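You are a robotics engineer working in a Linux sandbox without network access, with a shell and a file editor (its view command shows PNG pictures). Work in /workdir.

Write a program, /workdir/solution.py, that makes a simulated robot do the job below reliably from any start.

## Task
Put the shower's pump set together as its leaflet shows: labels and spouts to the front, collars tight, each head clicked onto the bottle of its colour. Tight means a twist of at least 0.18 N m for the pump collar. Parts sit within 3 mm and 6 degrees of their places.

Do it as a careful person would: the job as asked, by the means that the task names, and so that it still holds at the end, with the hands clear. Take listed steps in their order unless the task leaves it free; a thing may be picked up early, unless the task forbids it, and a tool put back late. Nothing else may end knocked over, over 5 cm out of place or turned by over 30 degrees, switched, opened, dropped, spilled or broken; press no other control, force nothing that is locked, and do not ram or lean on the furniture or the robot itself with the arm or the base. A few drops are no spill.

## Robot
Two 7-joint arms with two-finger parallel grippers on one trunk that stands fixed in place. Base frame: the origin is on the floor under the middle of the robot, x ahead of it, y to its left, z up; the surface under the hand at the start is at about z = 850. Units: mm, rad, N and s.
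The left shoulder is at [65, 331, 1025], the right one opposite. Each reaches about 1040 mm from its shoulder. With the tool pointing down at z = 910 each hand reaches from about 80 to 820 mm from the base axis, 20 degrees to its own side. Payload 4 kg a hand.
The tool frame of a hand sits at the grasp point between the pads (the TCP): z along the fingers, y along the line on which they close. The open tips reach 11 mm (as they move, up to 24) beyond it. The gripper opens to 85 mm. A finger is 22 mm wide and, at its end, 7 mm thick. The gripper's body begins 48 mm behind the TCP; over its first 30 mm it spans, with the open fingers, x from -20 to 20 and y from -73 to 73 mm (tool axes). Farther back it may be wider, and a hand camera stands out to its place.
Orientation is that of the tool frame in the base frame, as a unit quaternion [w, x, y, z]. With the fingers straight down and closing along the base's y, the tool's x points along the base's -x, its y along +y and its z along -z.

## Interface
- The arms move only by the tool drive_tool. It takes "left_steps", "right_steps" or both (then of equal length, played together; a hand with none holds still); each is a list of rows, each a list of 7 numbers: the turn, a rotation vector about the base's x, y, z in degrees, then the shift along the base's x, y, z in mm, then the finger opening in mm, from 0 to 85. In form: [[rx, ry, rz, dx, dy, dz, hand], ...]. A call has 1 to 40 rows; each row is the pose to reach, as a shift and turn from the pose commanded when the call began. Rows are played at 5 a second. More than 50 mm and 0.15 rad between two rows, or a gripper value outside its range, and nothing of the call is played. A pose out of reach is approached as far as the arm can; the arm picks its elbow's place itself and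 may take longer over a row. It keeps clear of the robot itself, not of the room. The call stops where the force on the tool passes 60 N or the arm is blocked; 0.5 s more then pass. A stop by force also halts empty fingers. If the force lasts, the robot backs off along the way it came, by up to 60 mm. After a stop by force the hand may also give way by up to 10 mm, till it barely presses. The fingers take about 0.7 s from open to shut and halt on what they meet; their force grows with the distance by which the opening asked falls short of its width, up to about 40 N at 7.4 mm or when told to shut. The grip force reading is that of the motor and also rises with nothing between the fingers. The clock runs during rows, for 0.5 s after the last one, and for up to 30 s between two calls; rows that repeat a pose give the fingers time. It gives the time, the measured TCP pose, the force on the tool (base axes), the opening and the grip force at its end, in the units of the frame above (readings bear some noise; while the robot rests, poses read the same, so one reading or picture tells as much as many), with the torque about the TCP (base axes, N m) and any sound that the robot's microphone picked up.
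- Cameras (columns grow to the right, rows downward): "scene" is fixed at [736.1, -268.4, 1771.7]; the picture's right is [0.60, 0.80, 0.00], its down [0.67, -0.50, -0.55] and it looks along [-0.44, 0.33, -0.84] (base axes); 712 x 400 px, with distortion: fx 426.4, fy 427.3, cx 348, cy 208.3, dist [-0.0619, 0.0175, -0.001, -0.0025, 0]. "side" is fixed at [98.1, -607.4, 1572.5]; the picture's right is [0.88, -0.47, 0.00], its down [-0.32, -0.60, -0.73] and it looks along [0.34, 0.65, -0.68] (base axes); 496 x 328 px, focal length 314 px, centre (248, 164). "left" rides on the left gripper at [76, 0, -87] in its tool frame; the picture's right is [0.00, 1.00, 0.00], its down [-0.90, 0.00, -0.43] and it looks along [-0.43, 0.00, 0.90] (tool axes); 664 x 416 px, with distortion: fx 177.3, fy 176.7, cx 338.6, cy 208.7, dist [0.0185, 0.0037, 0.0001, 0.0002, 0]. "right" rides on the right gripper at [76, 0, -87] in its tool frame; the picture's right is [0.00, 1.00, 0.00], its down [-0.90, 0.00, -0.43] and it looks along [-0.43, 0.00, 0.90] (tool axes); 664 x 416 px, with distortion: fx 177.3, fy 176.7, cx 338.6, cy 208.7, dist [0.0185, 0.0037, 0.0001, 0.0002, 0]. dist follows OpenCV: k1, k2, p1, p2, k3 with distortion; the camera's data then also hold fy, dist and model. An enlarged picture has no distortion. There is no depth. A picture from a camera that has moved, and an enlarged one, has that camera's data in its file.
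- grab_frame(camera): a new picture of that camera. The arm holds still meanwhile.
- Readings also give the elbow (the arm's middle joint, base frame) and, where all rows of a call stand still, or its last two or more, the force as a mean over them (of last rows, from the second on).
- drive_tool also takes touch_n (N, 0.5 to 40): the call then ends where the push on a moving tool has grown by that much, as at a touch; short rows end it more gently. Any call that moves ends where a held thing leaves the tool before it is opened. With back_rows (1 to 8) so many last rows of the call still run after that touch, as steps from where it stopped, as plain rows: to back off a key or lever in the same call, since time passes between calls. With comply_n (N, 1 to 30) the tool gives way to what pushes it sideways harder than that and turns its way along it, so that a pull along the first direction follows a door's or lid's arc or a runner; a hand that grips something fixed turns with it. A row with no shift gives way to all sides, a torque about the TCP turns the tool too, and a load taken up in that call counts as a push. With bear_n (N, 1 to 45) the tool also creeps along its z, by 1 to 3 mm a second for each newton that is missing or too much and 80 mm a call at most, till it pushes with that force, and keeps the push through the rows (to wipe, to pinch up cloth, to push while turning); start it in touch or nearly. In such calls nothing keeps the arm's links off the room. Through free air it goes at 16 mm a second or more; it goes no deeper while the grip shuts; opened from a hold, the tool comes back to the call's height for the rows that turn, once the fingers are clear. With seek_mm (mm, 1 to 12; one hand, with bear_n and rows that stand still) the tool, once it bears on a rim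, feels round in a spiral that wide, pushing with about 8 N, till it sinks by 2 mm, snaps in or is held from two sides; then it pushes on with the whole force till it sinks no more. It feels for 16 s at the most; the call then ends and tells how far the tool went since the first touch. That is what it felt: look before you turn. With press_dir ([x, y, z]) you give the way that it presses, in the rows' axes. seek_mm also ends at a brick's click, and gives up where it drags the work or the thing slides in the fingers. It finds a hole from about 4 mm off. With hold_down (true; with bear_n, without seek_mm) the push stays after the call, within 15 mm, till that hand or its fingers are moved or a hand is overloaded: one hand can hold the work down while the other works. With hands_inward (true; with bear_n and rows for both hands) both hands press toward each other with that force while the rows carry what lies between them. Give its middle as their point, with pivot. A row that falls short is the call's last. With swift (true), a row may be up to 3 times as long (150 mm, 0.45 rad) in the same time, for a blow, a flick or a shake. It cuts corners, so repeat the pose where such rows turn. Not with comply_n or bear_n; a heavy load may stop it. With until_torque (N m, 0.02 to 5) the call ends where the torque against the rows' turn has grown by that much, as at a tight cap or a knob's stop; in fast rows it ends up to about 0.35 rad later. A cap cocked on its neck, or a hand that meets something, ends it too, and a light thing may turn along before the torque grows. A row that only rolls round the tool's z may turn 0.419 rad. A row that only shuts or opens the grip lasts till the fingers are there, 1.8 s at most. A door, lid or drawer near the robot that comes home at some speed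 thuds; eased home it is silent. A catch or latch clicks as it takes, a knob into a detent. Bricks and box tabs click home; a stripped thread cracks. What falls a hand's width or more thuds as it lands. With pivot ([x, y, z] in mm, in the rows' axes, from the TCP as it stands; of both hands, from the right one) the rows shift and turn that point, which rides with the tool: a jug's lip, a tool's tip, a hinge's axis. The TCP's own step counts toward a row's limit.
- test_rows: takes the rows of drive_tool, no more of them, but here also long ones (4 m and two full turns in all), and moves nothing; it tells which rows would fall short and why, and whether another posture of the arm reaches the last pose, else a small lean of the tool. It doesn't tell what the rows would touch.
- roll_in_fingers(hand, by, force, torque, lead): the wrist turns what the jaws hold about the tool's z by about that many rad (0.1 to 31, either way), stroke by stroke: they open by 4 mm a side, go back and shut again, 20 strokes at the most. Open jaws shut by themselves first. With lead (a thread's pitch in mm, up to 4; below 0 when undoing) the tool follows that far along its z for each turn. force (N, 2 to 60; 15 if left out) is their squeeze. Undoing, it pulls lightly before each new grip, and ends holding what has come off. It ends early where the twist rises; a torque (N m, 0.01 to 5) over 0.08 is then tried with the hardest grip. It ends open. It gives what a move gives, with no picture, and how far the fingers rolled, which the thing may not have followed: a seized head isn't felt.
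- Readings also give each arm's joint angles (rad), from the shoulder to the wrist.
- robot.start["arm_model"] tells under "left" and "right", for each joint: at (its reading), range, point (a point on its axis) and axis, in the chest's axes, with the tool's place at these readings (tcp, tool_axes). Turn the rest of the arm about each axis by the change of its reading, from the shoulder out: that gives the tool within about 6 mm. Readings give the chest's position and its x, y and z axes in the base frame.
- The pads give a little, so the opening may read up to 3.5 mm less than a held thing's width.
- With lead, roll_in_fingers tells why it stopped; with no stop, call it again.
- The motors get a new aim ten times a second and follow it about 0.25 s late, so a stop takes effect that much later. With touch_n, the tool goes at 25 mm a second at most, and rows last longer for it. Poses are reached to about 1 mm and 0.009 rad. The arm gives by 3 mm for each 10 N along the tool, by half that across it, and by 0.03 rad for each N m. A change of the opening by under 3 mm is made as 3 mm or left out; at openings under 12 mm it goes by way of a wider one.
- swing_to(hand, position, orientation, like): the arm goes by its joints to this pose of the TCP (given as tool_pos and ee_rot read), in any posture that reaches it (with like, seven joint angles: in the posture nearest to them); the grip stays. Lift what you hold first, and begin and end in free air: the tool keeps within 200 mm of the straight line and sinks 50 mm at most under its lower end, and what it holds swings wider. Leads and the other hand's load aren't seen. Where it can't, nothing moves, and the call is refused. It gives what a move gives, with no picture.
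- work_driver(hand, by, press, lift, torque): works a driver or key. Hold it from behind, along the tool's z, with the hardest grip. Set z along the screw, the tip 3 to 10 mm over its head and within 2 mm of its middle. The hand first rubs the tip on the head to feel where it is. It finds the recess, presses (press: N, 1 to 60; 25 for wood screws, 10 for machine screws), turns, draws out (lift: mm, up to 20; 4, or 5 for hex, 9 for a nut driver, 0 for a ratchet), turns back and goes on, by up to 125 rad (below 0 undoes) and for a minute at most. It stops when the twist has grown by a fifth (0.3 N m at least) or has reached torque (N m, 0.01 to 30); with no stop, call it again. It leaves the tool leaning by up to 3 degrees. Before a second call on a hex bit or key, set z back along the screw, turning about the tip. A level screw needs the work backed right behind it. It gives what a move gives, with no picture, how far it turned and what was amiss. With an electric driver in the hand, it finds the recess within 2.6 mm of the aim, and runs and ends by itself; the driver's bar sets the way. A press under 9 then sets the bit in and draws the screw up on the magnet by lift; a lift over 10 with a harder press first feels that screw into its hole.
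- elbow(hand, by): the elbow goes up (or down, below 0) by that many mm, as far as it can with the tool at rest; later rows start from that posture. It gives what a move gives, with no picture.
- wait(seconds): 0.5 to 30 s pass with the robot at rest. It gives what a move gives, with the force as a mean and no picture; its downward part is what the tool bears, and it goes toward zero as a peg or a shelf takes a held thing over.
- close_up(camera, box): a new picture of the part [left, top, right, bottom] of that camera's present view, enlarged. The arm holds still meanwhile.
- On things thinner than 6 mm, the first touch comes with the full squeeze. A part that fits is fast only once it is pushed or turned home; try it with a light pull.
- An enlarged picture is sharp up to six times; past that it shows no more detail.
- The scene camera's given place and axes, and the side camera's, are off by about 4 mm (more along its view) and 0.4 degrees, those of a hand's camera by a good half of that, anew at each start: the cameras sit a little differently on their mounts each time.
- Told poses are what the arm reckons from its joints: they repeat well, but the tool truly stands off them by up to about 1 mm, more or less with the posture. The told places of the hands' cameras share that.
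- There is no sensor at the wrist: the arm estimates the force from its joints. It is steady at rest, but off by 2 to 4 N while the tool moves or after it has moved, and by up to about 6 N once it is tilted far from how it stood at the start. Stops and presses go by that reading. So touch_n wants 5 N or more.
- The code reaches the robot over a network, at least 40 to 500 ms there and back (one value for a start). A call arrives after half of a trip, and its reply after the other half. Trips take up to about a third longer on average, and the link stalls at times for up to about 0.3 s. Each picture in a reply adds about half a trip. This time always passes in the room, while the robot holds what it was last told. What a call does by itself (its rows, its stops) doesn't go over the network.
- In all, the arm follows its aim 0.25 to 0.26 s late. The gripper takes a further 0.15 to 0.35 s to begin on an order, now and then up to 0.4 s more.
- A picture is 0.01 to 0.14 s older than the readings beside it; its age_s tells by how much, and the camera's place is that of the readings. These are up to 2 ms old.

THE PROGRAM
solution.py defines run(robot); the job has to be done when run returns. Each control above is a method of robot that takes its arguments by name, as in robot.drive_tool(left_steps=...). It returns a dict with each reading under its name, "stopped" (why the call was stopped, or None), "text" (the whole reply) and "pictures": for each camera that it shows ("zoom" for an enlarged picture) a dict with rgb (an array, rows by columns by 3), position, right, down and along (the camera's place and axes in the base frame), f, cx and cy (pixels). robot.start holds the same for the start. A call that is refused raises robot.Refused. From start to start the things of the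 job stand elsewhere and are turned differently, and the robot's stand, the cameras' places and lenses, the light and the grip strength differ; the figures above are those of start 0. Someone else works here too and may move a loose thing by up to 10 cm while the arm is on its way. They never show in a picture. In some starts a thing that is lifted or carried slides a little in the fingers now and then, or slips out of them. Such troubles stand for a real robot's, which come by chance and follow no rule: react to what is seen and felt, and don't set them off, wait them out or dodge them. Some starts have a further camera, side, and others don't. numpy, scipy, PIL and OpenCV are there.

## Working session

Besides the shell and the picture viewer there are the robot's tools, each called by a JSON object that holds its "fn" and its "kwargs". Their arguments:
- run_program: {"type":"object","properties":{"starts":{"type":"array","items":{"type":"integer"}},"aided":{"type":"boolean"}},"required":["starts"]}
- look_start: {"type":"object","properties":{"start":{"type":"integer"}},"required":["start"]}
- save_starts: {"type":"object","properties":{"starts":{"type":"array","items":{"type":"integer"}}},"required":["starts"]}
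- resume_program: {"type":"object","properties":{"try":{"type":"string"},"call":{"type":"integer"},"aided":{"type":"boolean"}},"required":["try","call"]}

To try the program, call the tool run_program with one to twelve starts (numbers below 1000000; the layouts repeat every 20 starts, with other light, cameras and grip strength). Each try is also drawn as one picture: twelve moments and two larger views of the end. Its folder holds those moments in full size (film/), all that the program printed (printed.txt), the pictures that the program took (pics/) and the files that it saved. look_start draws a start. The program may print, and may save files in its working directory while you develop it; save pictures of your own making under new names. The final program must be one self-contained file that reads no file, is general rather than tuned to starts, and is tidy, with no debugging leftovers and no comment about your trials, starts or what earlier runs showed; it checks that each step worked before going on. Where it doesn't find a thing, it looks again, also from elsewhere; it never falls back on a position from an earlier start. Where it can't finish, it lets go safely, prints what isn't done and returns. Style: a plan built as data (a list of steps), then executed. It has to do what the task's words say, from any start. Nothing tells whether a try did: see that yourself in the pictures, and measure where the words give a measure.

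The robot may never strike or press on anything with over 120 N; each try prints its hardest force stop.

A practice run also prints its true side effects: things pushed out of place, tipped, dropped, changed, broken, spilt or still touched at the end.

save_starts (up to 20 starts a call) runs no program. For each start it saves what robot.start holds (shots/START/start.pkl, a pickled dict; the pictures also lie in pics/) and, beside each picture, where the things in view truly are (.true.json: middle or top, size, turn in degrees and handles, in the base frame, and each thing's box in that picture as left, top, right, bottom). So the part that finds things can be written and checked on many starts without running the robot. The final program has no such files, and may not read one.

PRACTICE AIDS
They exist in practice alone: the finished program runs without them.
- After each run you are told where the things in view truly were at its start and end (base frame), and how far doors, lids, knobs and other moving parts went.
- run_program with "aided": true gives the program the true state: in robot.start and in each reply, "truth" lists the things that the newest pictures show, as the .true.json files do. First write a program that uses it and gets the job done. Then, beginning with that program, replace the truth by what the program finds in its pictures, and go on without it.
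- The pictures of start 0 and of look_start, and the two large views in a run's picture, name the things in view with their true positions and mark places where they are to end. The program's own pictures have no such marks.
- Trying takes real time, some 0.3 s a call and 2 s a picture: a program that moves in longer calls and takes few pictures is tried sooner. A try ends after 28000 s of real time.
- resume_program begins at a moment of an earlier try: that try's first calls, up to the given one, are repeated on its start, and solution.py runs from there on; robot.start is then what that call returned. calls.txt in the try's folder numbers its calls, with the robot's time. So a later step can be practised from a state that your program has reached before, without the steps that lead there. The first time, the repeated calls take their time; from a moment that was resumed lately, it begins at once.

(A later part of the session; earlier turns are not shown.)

```bash
cd /workdir && cat src/50_survey* src/40_arm*
```

```text
# ---------------------------------------------------------------------------
# Looking over the bench.
# ---------------------------------------------------------------------------

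HIGH = NOMINAL_TABLE + 300
MOST_LEAN = 40.0


def retry(what, attempts):
    """Makes one attempt after the other until one works."""
    for attempt in attempts:
        try:
            return attempt()
        except Trouble as trouble:
            print(f"Could not yet {what}: {trouble}.")
    raise Trouble(f"Could not {what}")


class Scout:
    """Moves the hand cameras about to find things."""

    def __init__(self, arms, bench):
        self.arms, self.bench = arms, bench

    def other(self, arm):
        return self.arms["right" if arm.side == "left" else "left"]

    def take_turn(self, arm, *places):
        """Takes the other arm to its own side, clear of this one and of the places, to watch the caddy."""
        other, (x, y) = self.other(arm), self.bench.caddy.pose[:2, 3]
        out = max(other.sign * y + 320, *(other.sign * place[1] + 240 for place in (arm.aim[:3, 3], *places)))
        post = other.eased(tool_pose((x - 50, other.sign * out, self.bench.table + 230), 0, (arm.sign * 40, 0, 0)))
        if norm(other.aim - post) > 20:
            other.travel(post, self.bench.table + 230)

    def overview(self, x):
        for arm in self.arms.values():
            arm.climb(HIGH)
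        for arm in sorted(self.arms.values(), key=lambda arm: arm.sign * arm.aim[1, 3]):
            arm.move(tool_pose((x, arm.sign * 220, HIGH + 50), 0), grip=85)
        views = []
        for arm in self.arms.values():
            views += [arm.look((x + 20, arm.sign * y, NOMINAL_TABLE), 760) for y in (60, 380)]
            balance(arm.camera, views[-2:], grid(span(x - 140, x + 100, 10), span(-550, 550, 10), [NOMINAL_TABLE]))
        return views

    def calibrate(self, arm):
        """Looks at the caddy and the fingers from three sides; gives the table's height."""
        caddy = self.bench.caddy
        natural = heading(caddy.middle - arm.shoulder)
        views, finger_views = [], []
        for azimuth, height in ((-110, 210), (110, 210), (0, 280)):
            goal = tool_pose((*caddy.middle[:2], NOMINAL_TABLE + height), natural + azimuth)
            arm.travel(arm.eased(goal), NOMINAL_TABLE + 210, grip=40)
            views.append(arm.look(caddy.middle, 420))
            finger_views.append(arm.look(carry(arm.pose, (0, 0, 16)), 88))
        pose, share, finger_share = calibrate(arm.camera, finger_views, views, CADDY, caddy.pose)
        print("calibrated", arm.side, pose[:3, 3], share, finger_share, arm.camera.mount[:3, 3])  # DEV
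        if min(share, finger_share) < 0.7:
            raise Trouble(f"the {arm.side} camera could not be measured against the caddy")
        caddy.pose = pose
        return pose[2, 3]

    def find_fixtures(self, x):
        bench, views = self.bench, self.overview(x)
        bench.find_fixture(bench.caddy, views, (220, -350), (700, 350))
        heights, views_ahead = [], []
        for arm in self.arms.values():
            self.take_turn(arm)
            heights.append(self.calibrate(arm))
            ahead = bench.caddy.middle + (250, 0, 0)
            self.view_from(arm, bench.caddy.middle + (90, arm.sign * 100, 400), ahead)
            views_ahead.append(arm.look(ahead, 1500))
        bench.table = bench.caddy.pose[2, 3] = np.mean(heights)
        for arm, height in zip(self.arms.values(), heights):
            arm.camera.mount = shift(z=height - bench.table) @ arm.camera.mount
        x, y = bench.caddy.pose[:2, 3]
        bench.find_fixture(bench.trays["left"], views, (220, y + 100), (700, y + 600))
        bench.find_fixture(bench.trays["right"], views, (220, y - 600), (700, y - 100))
        back = max(tray.pose[0, 3] for tray in bench.trays.values()) + 135
        bench.find_fixture(bench.leaflet, views_ahead, (back, y - 400), (back + 250, y + 400))
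        dbg("leaflet", [(view, LEAFLET, bench.leaflet.pose) for view in views_ahead])  # DEV

    def view_from(self, arm, eye, point):
        """Takes the camera to the eye's place, or as near as it gets, and has it face the point."""
        home = np.array([arm.shoulder[0] + 400, arm.shoulder[1], eye[2]])
        for place in np.linspace(eye, home, 20):
            lean = np.clip(np.degrees(np.arctan2(point[0] - place[0], place[2] - point[2])) + 4, -12, 25)
            pose = tool_pose((0, 0, 0), 0, (0, -lean, 0))
            pose = shift(*(place - (pose @ arm.camera.mount)[:3, 3])) @ pose
            if arm.reaches(pose):
                break
        self.take_turn(arm, pose[:3, 3])
        with contextlib.suppress(Trouble):
            arm.travel(pose, self.bench.table + 220, grip=85)

    def scan(self, arm, centre, tall, beyond=1):
        """Pictures of the table round the centre from three places, two of them beyond it (1) or before it (-1)."""
        height, width = (380, 480) if tall else (310, 340)
        centre, views = np.array([*centre[:2], self.bench.table]), []
        for x, y in ((0.3, -0.33), (-0.08, 0), (0.3, 0.33))[:: arm.sign]:
            self.view_from(arm, centre + (beyond * x * width, y * width, height), centre)
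            views += [arm.look(centre + (dx, 0.6 * y * width, 20), width) for dx in (-80, 90)]
        return views

    def survey(self):
        """Finds the caddy, the trays and the leaflet, and then the parts on and round the trays."""
        bench = self.bench
        retry("look over the bench", [functools.partial(self.find_fixtures, x) for x in (400, 470, 340, 420)])
        for side, parts in bench.kits.items():
            centre = bench.trays[side].middle
            views = self.scan(self.arms[side], centre, side == "left")
            area = centre[:2] - SEARCH_RANGE, centre[:2] + SEARCH_RANGE
            for name in dict.fromkeys(part.name for part in parts):
                bench.find_parts([part for part in parts if part.name == name], views, area)
            for part in parts:
                self.find_front(self.arms[side], part, views)

    def nearest_arm(self, point):
        return self.arms["left" if point[1] > self.bench.caddy.pose[1, 3] else "right"]

    def examine(self, part, place):
        """Looks closely for the part at a place, from above and from sides on which nothing hides it."""
        bench, arm, views = self.bench, self.nearest_arm(place), []
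        above = np.array([*place[:2], max(bench.table + 310, place[2] + 250)])
        eyes = [above + 120 * turn(z=angle)[:3, 0] for angle in range(0, 360, 30)]
        eyes = [eye for eye in eyes if not any(shape.hides(pose, place[None], eye) for shape, pose in bench.bodies())]
        for eye in [above, *eyes[:: 1 + len(eyes) // 4]]:
            self.view_from(arm, eye, place)
            views.append(arm.look(place, 4 * part.shape.reach))
        checkpoint(arm.robot, self, part, place, len(views), name="ex")  # DEV
        for merit, pose in bench.sightings(part, views, place, close=True)[:1]:
            print("EXAM", part.name, fmt(pose), round(merit, 2))  # DEV
            if merit > 0.7:
                bench.note_found(part, pose)
        self.find_front(arm, part, views)

    def search(self, part):
        """Looks for a part where it was last seen, then all over the bench."""
        bench = self.bench
        tall = part in bench.kits["left"]
        own, far = (bench.trays[side].middle for side in ("left", "right")[:: 1 if tall else -1])
        likely = [centre for centre in (part.last_seen, bench.caddy.middle) if centre is not None]
        scans = list(itertools.product(likely, (1, -1)))
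        scans.insert(len(likely) - 1, (own + (-70, 0, 0), 1))
        for centre, beyond in [*scans, (own + (0, np.sign(own[1] - far[1]) * 150, 0), 1), (far, 1)]:
            views = self.scan(self.nearest_arm(centre), centre, tall, beyond)
            checkpoint(self.arms["left"].robot, self, part, centre, name="se")  # DEV
            sightings = bench.sightings(part, views, centre, close=False)
            places = [(merit, carry(pose, part.shape.middle)) for merit, pose in sightings]
            for _ in range(2):
                merit, place = max(places, key=lambda seen: seen[0] - part.doubt(seen[1]), default=(0, centre))
                if merit - part.doubt(place) < 0.5:
                    break
                print("SEEN", part.name, place, round(merit, 2))  # DEV
                self.examine(part, place)
                if part.pose is not None:
                    print("FOUND", part.name, fmt(part.pose))  # DEV
                    return
                part.misses.append(place)
                places = [seen for seen in places if norm(seen[1] - place) > 20]
        raise OutOfReach(f"the {part.name} was not found")

    def find_front(self, arm, part, views):
        """Finds a standing bottle's label, looking at its sides if need be; without one it is not found."""
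        if part.kind != "bottle" or part.pose is None or lean_of(part.pose) > MOST_LEAN:
            return
        if self.bench.find_label(part, views):
            return
        centre = part.pose[:3, 3]
        sides = [(part.pose @ turn(z=angle))[:3, 0] for angle in range(0, 360, 90)]
        for outward in sorted(sides, key=lambda side: side[0]):
            self.view_from(arm, centre + 150 * outward + 330 * UP, centre)
            if self.bench.find_label(part, [arm.look(part.middle, 200)]):
                return
        part.lose(part.pose)

    def follow_caddy(self, parts):
        """Finds the caddy anew, and with it the parts that sit in it."""
        caddy, centre = self.bench.caddy, self.bench.caddy.middle
        riders = [(part, inv(caddy.pose) @ part.pose) for part in parts]
        views = self.scan(self.nearest_arm(centre), centre, True)
        self.bench.find_fixture(caddy, views, centre[:2] - 130, centre[:2] + 130, riders)
        for part, place in riders:
            part.pose = caddy.pose @ place
# ---------------------------------------------------------------------------
# The arms.
# ---------------------------------------------------------------------------

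FINGERS_DOWN = turn(x=180)


def tool_pose(position, azimuth, tilt=(0, 0, 0)):
    """Fingers down with the camera toward the azimuth, then tilted by a turn vector."""
    return shift(*position) @ turn(*tilt) @ turn(z=azimuth) @ FINGERS_DOWN


def azimuth_and_tilt(pose):
    tilt = turn_onto(-UP, pose[:3, 2])
    return heading((tilt.T @ pose)[:3, 0]), turn_vector(tilt)


class Arm:
    """One arm with its camera. It keeps the commanded pose, to which all rows refer."""

    def __init__(self, robot, side, readings):
        self.robot, self.side, self.readings = robot, side, readings
        self.sign = 1 if side == "left" else -1
        model = readings["arm_model"][side]
        joints = np.array([*model["point"][1::2], model["tcp"]])
        self.shoulder = joints[0] + readings["chest position"]
        self.links = norm(np.diff(joints, axis=0), axis=1)
        self.aim = self.pose
        self.grip = min(85.0, self.opening)
        self.heard = ""
        self.camera = Camera(inv(self.pose) @ picture_pose(readings["pictures"][side]))

    def read(self, name):
        return np.array(self.readings[f"{self.side}_{name}"], float)

    @property
    def pose(self):
        pose = shift(*self.read("tool_pos"))
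        pose[:3, :3] = Rotation.from_quat(np.roll(self.read("ee_rot"), -1)).as_matrix()
        return pose

    @property
    def opening(self):
        return float(self.read("opening"))

    def call(self, control, **arguments):
        try:
            reply = getattr(self.robot, control)(**arguments)
        except self.robot.Refused as refusal:
            raise Trouble(f"{control} was refused: {refusal}") from refusal
        self.readings.update(reply)
        self.heard += str(reply.get("heard") or "")
        return reply

    def wrist(self, pose):
        """From the shoulder to the wrist at that pose."""
        return carry(pose, -self.links[2] * UP) - self.shoulder

    def forearm(self, pose):
        """The forearm's direction in the tool frame at that pose, with the elbow up."""
        (upper, fore, _), wrist = self.links, self.wrist(pose)
        way, along = unit(wrist), min(upper, (upper**2 - fore**2 + wrist @ wrist) / (2 * norm(wrist)))
        elbow = way * along + unit(UP - way * way[2]) * np.sqrt(upper**2 - along**2)
        return unit(wrist - elbow) @ pose[:3, :3]

    def wrist_turn(self, pose):
        """About how far the last joint is from the middle of its range at that pose."""
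        return heading(self.forearm(pose))

    def reaches(self, pose):
        """Whether the arm gets to the pose clear of the trunk, and with its joints well within range."""
        if pose[0, 3] < 140 or not 265 < norm(self.wrist(pose)) < sum(self.links[:2]) - 15:
            return False
        return angle_between(self.forearm(pose), UP) < 112 and abs(self.wrist_turn(pose)) < 135

    def eased(self, pose, foot=(0, 0, 0)):
        """The pose, leaned about a point of the tool frame as far as it takes to be in reach."""
        axis = unit(np.cross(pose[:3, 3] - self.shoulder, UP))
        leaned = (nudged(pose, (0, 0, 0, *(lean * axis)), foot) for lean in around(45, 3))
        return next(filter(self.reaches, leaned), pose)

    def play(self, poses, **options):
        rows = [[*turn_vector(pose @ inv(self.aim)), *(pose - self.aim)[:3, 3], self.grip] for pose in poses]
        reply = self.call("drive_tool", **{f"{self.side}_steps": np.array(rows).tolist()}, **options)
        self.aim = self.pose if reply["stopped"] else poses[-1]
        return reply

    def way_to(self, goal, step):
        """Poses along a straight line, turning the way round that the last joint allows."""
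        (start, tilt), (end, end_tilt) = azimuth_and_tilt(self.aim), azimuth_and_tilt(goal)

        def way(by):
            first, last = np.r_[self.aim[:3, 3], start, tilt], np.r_[goal[:3, 3], start + by, end_tilt]
            count = int(max(norm((last - first)[:3]) / step, (abs(by) + norm(end_tilt - tilt)) / 8)) + 1
            return [tool_pose(p[:3], p[3], p[4:]) for p in np.linspace(first, last, count + 1)[1:]]

        now, by = -self.sign * np.degrees(self.read("joint angles")[6]), wrap(end - start)
        then = np.unwrap([now, *map(self.wrist_turn, way(by))], period=360)[-1]
        return way(by + wrap(then) - then)

    def move(self, goal, step=35.0, grip=None):
        """Goes to the goal through free air."""
        if grip is not None:
            self.grip = float(grip)
        for _ in range(2):
            poses = self.way_to(goal, step) + [goal]
            for chunk in np.array_split(poses, (len(poses) + 20) // 21):
                if stopped := self.play(chunk)["stopped"]:
                    raise Trouble(f"the {self.side} arm was stopped: {stopped}")
            error = np.r_[(self.pose - goal)[:3, 3], turn_vector(self.pose @ inv(goal))]
            if norm(error[:3]) < 2.5 and norm(error[3:]) < 2:
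                self.aim = nudged(goal, 0.3 * error)
                return
            self.aim = self.pose
        raise Trouble(f"the {self.side} arm fell short of its goal")

    def feel(self, goal, force, step=1.5):
        """Goes slowly toward the goal until it meets that force; gives how far it stays short."""
        way, length = (goal - self.pose)[:3, 3], norm((goal - self.aim)[:3, 3])
        reply = self.play(self.way_to(goal, max(step, length / 37)) + [goal], touch_n=force)
        if "left the tool" in str(reply["stopped"]):
            raise Trouble(f"the {self.side} hand has lost what it held")
        return (goal - self.pose)[:3, 3] @ unit(way)

    def approach(self, goal):
        """Goes on to a goal near things; a first touch may be a false one, a second is not."""
        if all(self.feel(goal, 8, step) > 2 for step in (5, 2)):
            raise Trouble(f"the {self.side} hand was held up on its way")

    def bear_down(self):
        """From a touch, presses down a little harder than any push fit needs, and eases off again."""
        self.play([self.aim] * 20, bear_n=45)
        self.play([shift(z=height) @ self.aim for height in (-2, -4, -4, -4, *range(0, 51, 5))])
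        self.aim = self.pose

    def step(self, way, step=10.0):
        self.move(shift(*way) @ self.aim, step)

    def home_in(self, goal, point):
        """Comes down onto the goal in small steps until a point of the tool frame is in line.

        Gives the shift by which the aim has to lie off the goal for that.
        """
        if norm((goal - self.aim)[:2, 3]) > 2 or norm(turn_vector(goal @ inv(self.aim))) > 2:
            self.move(shift(z=3) @ goal, 5)
        bias = np.zeros(3)
        for count, height in enumerate((1.5, 0, 1.5, 0, 1.5, 0)):
            self.play([shift(*(bias + UP * height)) @ goal])
            error = (carry(self.pose, point) - carry(goal, point)) * (1, 1, 0)
            if count and norm(error) < 0.3 + 0.03 * count:
                break
            bias -= 0.5 * error
        print("homed", count, error, bias)  # DEV
        return shift(*bias)

    def over(self, pose, height, foot):
        return self.eased(shift(z=max(0.0, height - carry(pose, foot)[2])) @ pose, foot)

    def climb(self, height, foot=(0, 0, 0)):
        """Goes up until the foot, a point of the tool frame, is at that height or above it."""
        if carry(self.aim, foot)[2] < height - 5:
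            self.move(self.over(self.aim, height, foot), 25.0)

    def travel(self, goal, height, grip=None, foot=(0, 0, 0)):
        """Goes up to the height, across, and down to the goal."""
        wound = abs(self.read("joint angles")[0] - self.easy_joints(self.aim)[0]) > 0.9
        height += 60 * wound
        over = self.over(goal, height, foot)
        self.climb(height, foot)
        if wound:
            self.swing(over)
        self.move(over, grip=grip)
        if not np.allclose(over, goal):
            self.move(goal, 25.0)

    def easy_joints(self, pose):
        """Roughly the joint angles for that pose with the elbow straight up."""
        joints = self.read("joint angles") * (0, 0, 0, 1, 0, 1, 0)
        joints[[0, 6]] = -self.sign * np.radians([heading(self.wrist(pose)), self.wrist_turn(pose)])
        return joints

    def swing(self, goal):
        """Goes there by the joints if it may, which unwinds a shoulder that has turned against the upper arm."""
        try:
            reply = self.call(
                "swing_to",
                hand=self.side,
                position=goal[:3, 3].tolist(),
                orientation=np.roll(Rotation.from_matrix(goal[:3, :3]).as_quat(), 1).tolist(),
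                like=self.easy_joints(goal).tolist(),
            )
        except Trouble:
            return
        self.aim = self.pose
        if "left the tool" in str(reply["stopped"]):
            raise Trouble(f"the {self.side} hand has lost what it held")

    def set_grip(self, opening):
        self.grip = float(opening)
        self.play([self.aim] * 3)

    def look(self, point, width):
        """A close-up of the point that is at least that wide there, as far as the lens allows."""
        lens = self.robot.start["pictures"][self.side]
        size = np.array(lens["rgb"].shape[1::-1], float)
        seen = carry(inv(self.pose @ self.camera.mount), point)
        depth = max(seen[2], 20.0)
        half = size / 2 / np.clip(size[0] * depth / (lens["f"] * width), 1.3, 6.0)
        middle = np.clip(seen[:2] / depth * lens["f"] + (lens["cx"], lens["cy"]), half, size - half)
        box = [int(round(edge)) for edge in (*(middle - half), *(middle + half))]
        picture = self.call("close_up", camera=self.side, box=box)["pictures"]["zoom"]
        tool = picture_pose(picture) @ inv(self.camera.told)
        tool[:3, 3] = self.read("tool_pos")
        return View(picture, self.camera, tool, self.opening)
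```

```bash
cd /workdir && cat src/35_things*; cat dev/tr.py; cat build.sh; cat final.py
```

```text
# ---------------------------------------------------------------------------
# The things on the bench, and what is known of them.
# ---------------------------------------------------------------------------

SEARCH_RANGE = np.array([200, 280])
LEDGES = (3, 16, 42, 116)
LEVEL, TILTING = (2, 2, 0, 0, 0, 4), (2, 2, 2, 4, 4, 4)


class Trouble(Exception):
    """Something did not work out; the step is looked at anew and tried again."""


class OutOfReach(Trouble):
    """A part does not show, or the fingers cannot get at it."""


@dataclass(eq=False)
class Thing:
    """A thing, the marks (tint, weight, points) that it is known by, and its pose while that is known."""

    name: str
    shape: Shape
    marks: list
    yaws: range = range(1)
    pose: np.ndarray = None
    home: np.ndarray = None
    last_seen: np.ndarray = None
    fumbles: list = field(default_factory=list)
    misses: list = field(default_factory=list)

    def lose(self, pose):
        self.pose, self.last_seen = None, carry(pose, self.shape.middle)

    def doubt(self, place):
        """How much less a sighting counts at a place that has been examined in vain before."""
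        return 0.1 * sum(norm(place - miss) < 12 for miss in self.misses)

    @property
    def kind(self):
        return self.name.split()[-1]

    @property
    def tints(self):
        return {tint for tint, weight, _ in self.marks if weight > 0}

    @property
    def least_support(self):
        """How much of its outline has to show in a clear close-up; coils and bristles have vague ones."""
        return 0.45 if self.kind in ("spring", "brush") else 0.6

    @property
    def round(self):
        return len(self.yaws) == 1

    @property
    def middle(self):
        return carry(self.pose, self.shape.middle)

    @property
    def height(self):
        return 2 * self.shape.middle[2]


def hoops(*heights_and_radii, x=0.0, y=0.0):
    return np.vstack([ring(z, r, x, y, 8.0)[:, :3] for z, r in heights_and_radii])


def border(x, y, z, half_x, half_y):
    return rectangle(x, y, z, half_x, half_y, 16.0)[:, :3]


def plain(tint, inside, outside, contrast=0.6):
    return [(tint, 1.0, inside), (tint, -contrast, outside)]


def new_caddy():
    plate = np.vstack([border(0, 0, 16, 113, 53), grid(span(-100, 100, 20), (-48, -18), [16])])
    floors = np.vstack([border(x, y, 16, 8, 8) for x, y in POCKETS.values()])
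    rims = [border(x, y, 42, 30, 30) for x, y in POCKETS.values()]
    rims += [hoops((42, 8), x=x, y=y) for x, y in (FUNNEL_SOCKET, BRUSH_SOCKET)]
    weighted = [(0.6, plate), (0.4, floors), (-0.6, np.vstack(rims)), (-0.5, border(0, 0, 8, 132, 72))]
    return Thing("caddy", CADDY, [("black", *mark) for mark in weighted], range(0, 360, 5))


def new_tray(shape):
    inside = np.vstack([border(0, 0, 5, 117, 122), border(0, 0, 5, 70, 70)])
    return Thing("tray", shape, plain("grey", inside, border(0, 0, 0, 133, 138), 1.0), range(-21, 22, 3))


def new_leaflet():
    inside = grid([0], span(-200, 200, 20), (8, 16))
    outside = np.vstack([grid([0], span(-200, 200, 50), [-12]), grid([0], (-224, 224), (6, 12, 18, 24))])
    marks = plain("paper", carry(LEAFLET_LEAN, inside), carry(LEAFLET_LEAN, outside), 1.0)
    return Thing("leaflet", LEAFLET, marks, range(-21, 22, 3))


def new_bottle(colour):
    marks = plain(colour, grid((-22, 22), (-22, 22), (8, 80, 96)), grid((-31, 0, 31), (-31, 0, 31), [96]))
    return Thing(f"{colour} bottle", BOTTLE, marks, range(0, 90, 6))


def new_barrel():
    marks = plain("white", hoops((110, 9.5), (108, 10), (80, 7)), hoops((110, 17)))
    return Thing("barrel", BARREL, marks + [("purple", -1.0, hoops((40, 2), (54, 2)))])


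def new_spring():
    return Thing("spring", SPRING, plain("wire", hoops((3, 5), (12, 5), (21, 5)), hoops((3, 11), (21, 11))))


def new_piston():
    inside, outside = hoops((4, 4.5), (16, 2), (28, 2), (42, 2.5)), hoops((4, 10), (42, 8))
    return Thing("piston", PISTON, plain("red", inside, outside))


def new_collar():
    inside = hoops((2, 14), (14, 14), (18, 9), (20, 2))
    return Thing("collar", COLLAR, plain("black", inside, hoops((14, 21), (14, 25))))


def new_head(colour):
    tint = "amber" if colour == "orange" else colour
    body = plain(tint, hoops((16, 8), (16, 4)), hoops((16, 15), (16, 19)))
    spout = plain(tint, grid([0], span(-30, -14, 2), [12]), grid((-7, 7), span(-30, -18, 4), [12]))
    marks = [(tint, weight / 2, points) for _, weight, points in body + spout]
    return Thing(f"{colour} head", HEAD, marks, range(0, 360, 5))


def new_funnel():
    return Thing("funnel", FUNNEL, plain("yellow", hoops((54, 19), (48, 17), (36, 9)), hoops((54, 26))))


def new_brush():
    bristles = plain("white", hoops((104, 8), (88, 8), (72, 8)), hoops((104, 15)))
    return Thing("brush", BRUSH, bristles + [("purple", 0.5, hoops((40, 3), (54, 3)))])


class Bench:
    """The table's height and all things that have been found on it."""

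    def __init__(self):
        self.table = NOMINAL_TABLE
        self.caddy, self.leaflet = new_caddy(), new_leaflet()
        self.trays = {"left": new_tray(TALL_PARTS_TRAY), "right": new_tray(SMALL_PARTS_TRAY)}
        tall = [*map(new_bottle, POCKETS), new_brush(), new_funnel(), *(new_barrel() for _ in POCKETS)]
        small = [*map(new_head, POCKETS), *(new() for new in (new_collar, new_piston, new_spring) for _ in POCKETS)]
        self.kits = {"right": small, "left": tall}
        self.parts = tall + small

    def known(self, *but):
        things = [self.caddy, self.leaflet, *self.trays.values(), *self.parts]
        return [thing for thing in things if thing.pose is not None and thing not in but]

    def untouched(self):
        return [part for part in self.parts if part.pose is not None and part.pose is part.home]

    def bodies(self, *but):
        return [(thing.shape, thing.pose) for thing in self.known(*but)]

    @property
    def edge(self):
        """How far ahead the table begins."""
        return min(tray.middle[0] for tray in self.trays.values()) - 172

    def floor(self, point):
        """The height of the table, the tray or the caddy under the point."""
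        for base, height in [(self.caddy, CADDY_FLOOR), *((tray, TRAY_FLOOR) for tray in self.trays.values())]:
            if base.pose is not None and all(abs(carry(inv(base.pose), point)[:2]) < base.shape.half[:2]):
                return self.table + height
        return self.table

    def top(self):
        """The height of the tallest part, or of one that may stand somewhere unseen."""
        tops = [carry(part.pose, part.shape.skin)[:, 2].max() for part in self.known() if part in self.parts]
        return max([self.table + 120, *tops])

    def find_fixture(self, thing, views, low, high, riders=()):
        """Finds the caddy, a tray or the leaflet within a rectangle; riders are pairs of a part and its pose on it."""
        rests = [shift(z=self.table) @ turn(z=yaw) for yaw in thing.yaws]
        marks, fits = list(thing.marks), []
        for part, place in riders[: len(POCKETS)]:
            marks += [(tint, weight / 2, carry(place, points)) for tint, weight, points in part.marks]
        for _, pose in tint_peaks(views, marks, rests, low, high, 4.0, 8):
            others = [(part.shape, pose @ place) for part, place in riders]
            fits.append(align(views, thing.shape, pose, 15, (3, 3, 0, 0, 0, 2), others, (8, 5, 3)))
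            if fits[-1][1] > 0.6:
                break
        pose, share = max(fits, key=lambda found: found[1])
        print("fixture", thing.name, fmt(pose), round(share, 2), len(fits))  # DEV
        if share < 0.3:
            raise Trouble(f"the {thing.name} was not found")
        thing.pose = pose

    def standing(self, thing, views, area, count):
        """Pairs of a support and a pose at which the views show such a thing standing, the clearest first."""
        rests = [shift(z=self.table + 3) @ turn(z=yaw) for yaw in thing.yaws]
        spread, found = (1, 1, 0.1, 0.3, 0.3, 0 if thing.round else 5), []
        for score, pose in tint_peaks(views, thing.marks, rests, *area, 2.0, count):
            if score > 0.25:
                pose[2, 3] = self.floor(pose[:3, 3])
                pose, share = align(views, thing.shape, pose, 4, spread)
                found.append((score * share, share, pose))
        return [sighting[1:] for sighting in sorted(found, key=lambda sighting: -sighting[0])]

    def evidence(self, thing, view, centre):
        """For each pixel, whether it speaks for the thing (1), against it (-1) or shows something else (0)."""

        def disc(width):
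            return cv2.getStructuringElement(cv2.MORPH_ELLIPSE, 2 * [int(width * view.scale(centre)) | 1])

        tinted = np.max([view.tint(tint) for tint in thing.tints], 0)
        wood = view.silhouette(CADDY_WOOD, self.caddy.pose)
        if "amber" in thing.tints:
            tinted = np.maximum(tinted, view.tint("shaded amber") * (1 - wood))
        if thing.kind in ("spring", "brush"):
            tinted = cv2.morphologyEx(tinted, cv2.MORPH_CLOSE, disc(9))
        wide = cv2.morphologyEx(tinted, cv2.MORPH_OPEN, np.ones_like(disc(4 * np.median(thing.shape.half))))
        weights = (2 * tinted - 1) * (wide < 0.5)
        if "black" in thing.tints:
            weights[view.silhouette(CADDY, self.caddy.pose) > wood] = 0.2
        for other in self.known(thing, self.caddy, *self.trays.values()):
            covered = view.silhouette(other.shape, other.pose) > 0
            alike = other is self.leaflet or tinted[covered].sum() > 0.4 * covered.sum()
            weights[covered] = 0 if alike else weights[covered].clip(0)
        return weights * (1 - view.silhouette(view.hand, view.tool))

    def resting(self, thing, views, starts):
        """Fits a thing from each start (a pose and a spread); gives support and pose where it rests on something."""
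        shape, others = thing.shape, self.bodies(thing)
        for start, spread in starts:
            pose, share = align(views, shape, start, 3 + shape.reach / 10, spread, others, (8, 6, 4, 3))
            skin = carry(pose, shape.skin)
            height = skin[:, 2].min() - self.floor(skin[skin[:, 2].argmin()])
            share -= 0.04 * (spread == TILTING)
            if abs(height) < 3:
                yield share, shift(z=-height) @ pose
            elif height > 0 and abs(self.gaps(skin, thing).min()) < 5:
                yield share, pose

    def fallen(self, thing, views, evidence, area):
        """Pairs of a support and a pose at which the views show such a thing, whichever way up and on whatever."""
        shape, firsts, further = thing.shape, [], []
        for lean in (0, 90, 180) if thing.round else (0, 90, 180, 270):
            rest = shift(z=-carry(turn(y=lean), shape.skin)[:, 2].min()) @ turn(y=lean)
            yaws = range(0, 360, 360 if thing.round and lean != 90 else 12)
            rests = [shift(z=self.table + ledge) @ turn(z=yaw) @ rest for ledge in LEDGES for yaw in yaws]
            marks = plain("own", *shape.footprint(rest), 0.4)
            marks = [(tint, weight, carry(inv(rest), points)) for tint, weight, points in marks]
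            peaks = tint_peaks(views, marks, rests, *area, 3.0, 3, {"own": evidence})
            firsts, further = firsts + peaks[:1], further + peaks[1:]
        for _, rough in firsts + sorted(further, key=lambda peak: -peak[0])[:3]:
            filled = fill_silhouettes(views, evidence, shape, rough)
            flipped = fill_silhouettes(views, evidence, shape, upended(shape, filled))
            flat = shift(z=self.floor(rough[:3, 3]) - carry(rough, shape.skin)[:, 2].min()) @ rough
            starts = [(flat, LEVEL), (upended(shape, flat), LEVEL)]
            yield from self.resting(thing, views, starts + [(pose, TILTING) for pose in (rough, filled, flipped)])

    def traced(self, thing, views, poses, shifts):
        """Pairs of a support and a pose at which edges alone show the thing, near one of the poses with a shift."""
        trials = []
        for pose in poses:
            outlines = outlines_of(views, thing.shape, pose, self.bodies(thing))
            pose = best_trial(outlines, [pose], shifts, 1.0)
            trials.append((support(outlines, pose, 1.0, 250), pose))
        best = [pose for _, pose in sorted(trials, key=lambda trial: -trial[0])[:5]]
        best = [align(views, thing.shape, pose, 2, TILTING, self.bodies(thing))[0] for pose in best]
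        return self.resting(thing, views, [(pose, TILTING) for pose in best])

    def traced_on_caddy(self, thing, views):
        """As traced, for a round thing that lies on the caddy's plate or between the bottles."""
        spots = [(x, -35, CADDY_FLOOR) for x in span(-100, 100, 40)] + [(x, y, 42) for x in ALLEYS for y in (5, 40)]
        ways = list(tumbles(thing.shape, (0, 90, 180)))
        rests = [shift(z=-carry(way, thing.shape.skin)[:, 2].min()) @ way for way in ways]
        poses = [self.caddy.pose @ shift(*spot) @ rest for spot in spots for rest in rests]
        return self.traced(thing, views, poses, grid(around(20, 2), around(20, 2), [0]))

    def traced_at(self, thing, views, place):
        """As traced, for a round thing that lies any way round at a place."""
        poses = [shift(*place) @ way for way in tumbles(thing.shape, range(0, 181, 20))]
        return self.traced(thing, views, poses, grid(around(10, 2), around(10, 2), around(6, 2)))

    def is_free(self, thing, pose, *but):
        middle, others = carry(pose, [thing.shape.middle]), self.known(thing, *but)
        return all(other.shape.gap(other.pose, middle, 5)[0] > 3 for other in others if other in self.parts)

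    def find_parts(self, things, views, area):
        """Looks for things that are alike and stand upright."""
        missing = list(things)
        for share, pose in self.standing(things[0], views, area, len(things) + 3):
            if missing and share > 0.42 and self.is_free(missing[0], pose):
                missing[0].pose = missing[0].home = pose
                missing.pop(0)

    def sightings(self, thing, views, centre, close):
        """Pairs of a merit and a pose at which the views show a thing that may lie any way, the best first.

        It is looked for close to the centre, or far round it. A collar is as black as the plate and as shadows.
        """
        reach, found = thing.shape.reach + 15 if close else SEARCH_RANGE, []
        area = centre[:2] - reach, centre[:2] + reach
        evidence = [self.evidence(thing, view, centre) for view in views]
        loose = [part for part in self.untouched() if not part.tints & thing.tints]
        fits = [*self.standing(thing, views, area, 6), *self.fallen(thing, views, evidence, area)]
        if thing.kind == "collar":
            fits += self.traced_at(thing, views, centre) if close else self.traced_on_caddy(thing, views)
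        for share, pose in fits:
            if thing.kind == "spring" and lean_of(pose) > 90:
                pose = upended(thing.shape, pose)
            if self.is_free(thing, pose, *loose) and carry(pose, thing.shape.middle)[0] > self.edge:
                skin = carry(pose, thing.shape.skin)
                sunk = max(0, -2 - self.gaps(skin, thing, *loose).min())
                framed = sum(view.frames(view.project(skin)).mean() for view in views)
                merit = share + 0.5 * np.divide(*coverage(views, evidence, thing.shape, pose)) - sunk / 20
                found.append((merit * min(1.0, framed / 1.5), pose))
        return sorted(found, key=lambda sighting: -sighting[0])

    def note_found(self, thing, pose):
        """Takes the pose as the thing's; a part that stood in that place has been knocked away."""
        for part in self.untouched():
            if part.shape.gap(part.pose, carry(pose, thing.shape.skin), 3).min() < -2:
                part.lose(part.pose)
        thing.pose = pose

    def find_label(self, bottle, views):
        """Turns the bottle's pose so that its front is the side that shows the label, if one does."""
        label, scores = grid(span(-18, 18, 4), [-26.2], span(35, 67, 4)), np.zeros(4)
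        poses = [bottle.pose @ turn(z=90 * side) for side in range(4)]
        for view in views:
            white = view.tint("white")
            for side, pose in enumerate(poses):
                points = carry(pose, label)
                shown = view.frames(view.project(points)) & (unit(points - view.eye) @ pose[:3, 1] > 0.12)
                for shape, place in [(view.hand, view.tool), *self.bodies(bottle)]:
                    shown[shown] = ~shape.hides(place, points[shown], view.eye, 1.5)
                share = sample(white, view.project(points[shown])).sum() / max(shown.sum(), 0.6 * len(label))
                scores[side] = max(scores[side], share)
        bottle.pose = poses[scores.argmax()]
        print("label", bottle.name, scores)  # DEV
        return scores.max() > max(0.5, np.sort(scores)[-2] + 0.3)

    def crowding(self, part, point):
        """The share of the floor round the point that things other than the part take up; what is near counts most."""
        patch = hoops(*((0, radius) for radius in span(5, part.shape.reach + 50, 4)))
        taken = self.gaps(patch + (*point[:2], self.floor(point) + 3), part) < 2
        return np.average(taken, weights=norm(patch, axis=1) ** -1.5)

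    def gaps(self, points, *but, limit=6.0):
        """How near each point comes to the table or to any known thing, up to a limit."""
        low, high = points.min(0) - limit, points.max(0) + limit
        near = [t for t in self.known(*but) if norm(t.middle - np.clip(t.middle, low, high)) < t.shape.reach]
        over_table = np.minimum(points[:, 2] - self.table, limit)
        return np.min([over_table, *(thing.shape.gap(thing.pose, points, limit) for thing in near)], 0)

import sys,glob,re
AB={'cannot be passed':'shift','pushed clear':'sweep','not found':'NF','met something':'met','stood up':'stood','no longer':'gone','get hold':'nohold','cannot get at':'hopeless','left the tool':'slip','lost what':'slip','fell short':'short','was stopped':'STOP'}
for d in sorted(glob.glob(f'/workdir/runs/{sys.argv[1]}*')):
    s=d[-3:]; n=0
    for l in open(d+'/out.txt'):
        if m:=re.match(r'   # (\d+)',l): n=m[1]
        elif l.startswith('DROP'): s+=f"\n  {n} {re.match(r'DROP (.*?) [01]',l)[1].split()[-1]}:"
        elif l.startswith('RESULT'): s+=' OK'+(lambda t:'' if not t.isdigit() or int(t)<10 else f'(tilt {t})')(l.strip(')\n').split()[-1])
        elif l.startswith('Could not yet'):
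            if 'FORCED' not in l: s+=' '+next((v for k,v in AB.items() if k in l),l.split(':')[1].strip())+'@'+n
        elif l.startswith('Could not'): s+=' FAIL'
        elif 'Error' in l or l.startswith('The hands') or 'Not done' in l: s+=' !'+l[:60].strip()
    print(re.sub(r'(: OK)\n ',r'\1;',s))
#!/bin/bash
cd /workdir; cat src/*.py $1 dev/rec.py > solution.py && python -c "import solution"
import glob, re, subprocess, sys
parts = []
for f in sorted(glob.glob('/workdir/src/*.py')):
    out = []
    for l in open(f).read().strip('\n').split('\n'):
        m = re.match(r'(\s*).*  # DEV: (.*)$', l)
        if m: out.append(m[1] + m[2])
        elif not l.endswith('# DEV'): out.append(l)
    parts.append('\n'.join(out))
text = '\n\n\n'.join(parts) + '\n'
open(sys.argv[1] if len(sys.argv) > 1 else '/workdir/solution.py', 'w').write(text)
for n, l in enumerate(text.split('\n'), 1):
    if len(l) > 120 or 'DEV' in l: print(n, len(l), l)
print(text.count('\n'), 'lines')
```

```bash
cd /workdir && cat dev/rec.py && cat ed.py && cd dev && python tr.py 048
```

```text
# ---- development wrapper: records every call ----
import pickle as _pickle, sys as _sys, traceback as _tb, time as _time, json as _json, builtins as _b
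np.set_printoptions(precision=2, suppress=True, linewidth=200)
_T0 = _time.time(); _R = [None]; _OUT = [None]
def now(): return f'[real {_time.time() - _T0:.0f} cpu {_time.process_time():.0f}]'
def print(*a, **k):
    _b.print(*a, **k, file=_OUT[0])
    if a and isinstance(a[0], str) and len(a) == 1 and _OUT[0] and 'end' not in k and '_QUIET' not in globals(): _b.print(f'#{len(_R[0].log) - 1}', a[0][:170])
def fmt(p): return f"{p[:3,3]} lean {turn_vector(turn_onto(UP,p[:3,2]))[:2]} yaw {heading(p[:,0]):.1f}"
def dbg2(name, items):
    ims = {}
    for k, (o, seen) in enumerate(items):
        v = o.view; first = id(v) not in ims; im = ims.setdefault(id(v), v.rgb.copy())
        uv = v.pixels(carry(seen, o.points)); uv = np.rint(uv[v.frames(uv)]).astype(int); im[uv[:, 1], uv[:, 0]] = (0, 255, 255) if first else (255, 0, 255)
    cv2.imwrite(f'd{len(_R[0].log) - 1:04d}_{name.replace(" ", "_")}.jpg', np.hstack(list(ims.values()))[..., ::-1], [cv2.IMWRITE_JPEG_QUALITY, 93, cv2.IMWRITE_JPEG_SAMPLING_FACTOR, 0x111111])
def dbg(name, items): dbg2(name, [(Outline(*it), inv(it[0].pose) @ it[2]) for it in items])
class _P(_pickle.Pickler):
    def persistent_id(s, o):
        if isinstance(o, _Rec): return 'robot'
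        if isinstance(o, dict) and 'left_tool_pos' in o: return 'readings'
        if isinstance(o, (Shape, type)) or callable(o) and hasattr(o, '__globals__'):
            for k, v in globals().items():
                if v is o: return k
class _U(_pickle.Unpickler):
    def persistent_load(s, k): return s.extra[k] if k in s.extra else globals()[k]
def checkpoint(robot, *state, name='cp'):
    with open(f'{name}{len(robot.log) - 1:04d}.pkl', 'wb') as f: _P(f).dump(state)
def devretry(fitter, plan, what, attempts):
    try: retry(what, attempts)
    except Trouble as t:
        print(str(t)); fitter.hands.put_back(); bad = {plan[0].joint}
        if '_QUIET' in globals():
            plan[1:] = [s for s in plan[1:] if s.joint not in bad and s.joint.base not in bad or s.joint.part.endswith('head') and s.joint not in bad]; return
        for s in plan[1:]:
            if s.joint in bad or s.joint.base in bad or (plan[0].joint.base and str(s.joint).split()[-2:] == str(plan[0].joint).split()[-2:]): bad.add(s.joint); plan.remove(s)
def restore(robot, *state):
    if not robot.src: return None
    u = _U(open(f'/workdir/runs/{robot.src}/cp{robot.n:04d}.pkl', 'rb')); R = dict(robot.start); R.update(robot.wait(seconds=0.5)); u.extra = {'robot': robot, 'readings': R}
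    st = u.load()
    for a in st[0].arms.values(): a.camera.__dict__.setdefault('skew', np.zeros(3))
    if not hasattr(st[1], 'stiff'):
        st[1].stiff = set(); new = []
        for s in st[2]:
            new.append(s)
            if s.action == 'click': new.append(Step('straighten', s.joint))
            elif s.joint.part.split()[-1] in ('bottle', 'barrel', 'piston', 'brush', 'funnel'): new.append(Step('settle', s.joint))
        st[2][:] = new
    return st
class _Rec:
    def __init__(s, robot):
        s._r = robot; s.start = robot.start; s.Refused = robot.Refused; s.src = None
        if robot.start['t'] > 0.5:
            s.src, s.n = _json.load(open('/workdir/dev/resume.json')); s.start = s._fill(_pickle.load(open(f'/workdir/runs/{s.src}/log.pkl', 'rb'))[0][2])
        s.log = [('start', {}, s._strip(s.start))]
    def _fill(s, r):
        q = dict(r); q['pictures'] = {a: dict(b, rgb=cv2.imdecode(b['png'], 1)) for a, b in r.get('pictures', {}).items()}; return q
    def _strip(s, r):
        q = dict(r); q['pictures'] = {a: {'png': cv2.imencode('.png', np.asarray(b['rgb'], np.uint8))[1], **{x: y for x, y in b.items() if x != 'rgb'}} for a, b in r.get('pictures', {}).items()}; return q
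    def __getattr__(s, n):
        def f(**k):
            try: r = getattr(s._r, n)(**k)
            except s.Refused as e:
                s.log.append((n, k, {'refused': str(e)})); print('   #', len(s.log) - 1, n, 'REFUSED', e); raise
            s.log.append((n, k, s._strip(r)))
            if n in ('close_up', 'grab_frame'): print('   #', len(s.log) - 1, 'pic', k['camera'], now())
            elif n == 'test_rows': print('   #', len(s.log) - 1, n, r['text'][:300])
            else:
                h = k.get('hand') or ('left' if 'left_steps' in k else 'right')
                x = ' | '.join(l for l in r['text'].split('\n') if not l.startswith(('left_', 'right_', 'chest', 't:', 'left joints', 'right joints')))
                print('   #', len(s.log) - 1, n[:5], h[0], {a: b for a, b in k.items() if 'steps' not in a and a not in ('hand', 'like', 'position', 'orientation')} or '', 't', r.get('t'), r[h + '_tool_pos'], 'F', r[h + '_wrist_force'], 'Tz', r[h + '_ft_torque'][2], 'op', r[h + '_opening'], r[h + '_finger_force'], 'j7', r[h + '_joint angles'][6], x.replace('the force on the tool changed by as much as was asked; the commanded pose now lies on the row\'s line, as far along as the tool got', 'touch'))
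            return r
        return f
_run = run
def run(robot):
    _R[0] = r = _Rec(robot); _OUT[0] = open('out.txt', 'w', buffering=1)
    try: _run(r)
    except Exception: _tb.print_exc(file=_OUT[0]); _b.print(_tb.format_exc()[-600:])
    finally: print('END', now()); _pickle.dump(r.log, open('log.pkl', 'wb')); _OUT[0].close()
def ed(path,*pairs):
    path='/workdir/'+path; s=open(path).read()
    for p in pairs:
        if len(p)==2:
            assert s.count(p[0])==1,(s.count(p[0]),p[0]); s=s.replace(*p)
        else:
            a=s.index(p[0]); b=s.index(p[1],a+1) if p[1] else len(s); s=s[:a]+p[2]+s[b:]
    open(path,'w').write(s)
235
  155 collar: OK; 330 collar: NF@504 FAIL
  516 head: sweep@549 OK
  601 head: sweep@636 the right hand was held up on its way.@670 the right hand was held up on its way.@706 the right hand was held up on its way.@740 hopeless@767 hopeless@795 FAIL
302
  137 collar: sweep@171 the right hand was held up on its way.@204 the right hand was held up on its way.@251 nohold@361 FAIL
  374 head: OK; 426 head: shift@469 OK
  518 head: OK; 574 head: NF@692 FAIL
304
  132 collar: OK; 207 collar: NF@375 FAIL
  387 head: OK; 447 head: OK; 503 head: shift@547 OK
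  601 head: hopeless@624 hopeless@645 hopeless@666 hopeless@687 hopeless@708 hopeless@729 FAIL
307
  137 collar: NF@336 FAIL
  348 head: OK; 405 head: OK; 467 head: OK; 519 head: sweep@551 OK
309 gone@131
  168 collar: OK; 206 collar: gone@317 NF@523 FAIL
  535 head: NF@676 FAIL
311
  155 collar: OK; 252 collar: nohold@297 nohold@365 nohold@423 NF@568 FAIL
  580 head: OK; 631 head: OK; 685 head: OK; 739 head: OK
313
  142 collar: gone@232 nohold@258 hopeless@280 hopeless@297 hopeless@314 hopeless@331 FAIL
  343 head: OK; 403 head: OK; 445 head: OK; 497 head: OK
318
  148 collar: NF@331 FAIL
  343 head: NF@439 FAIL
```

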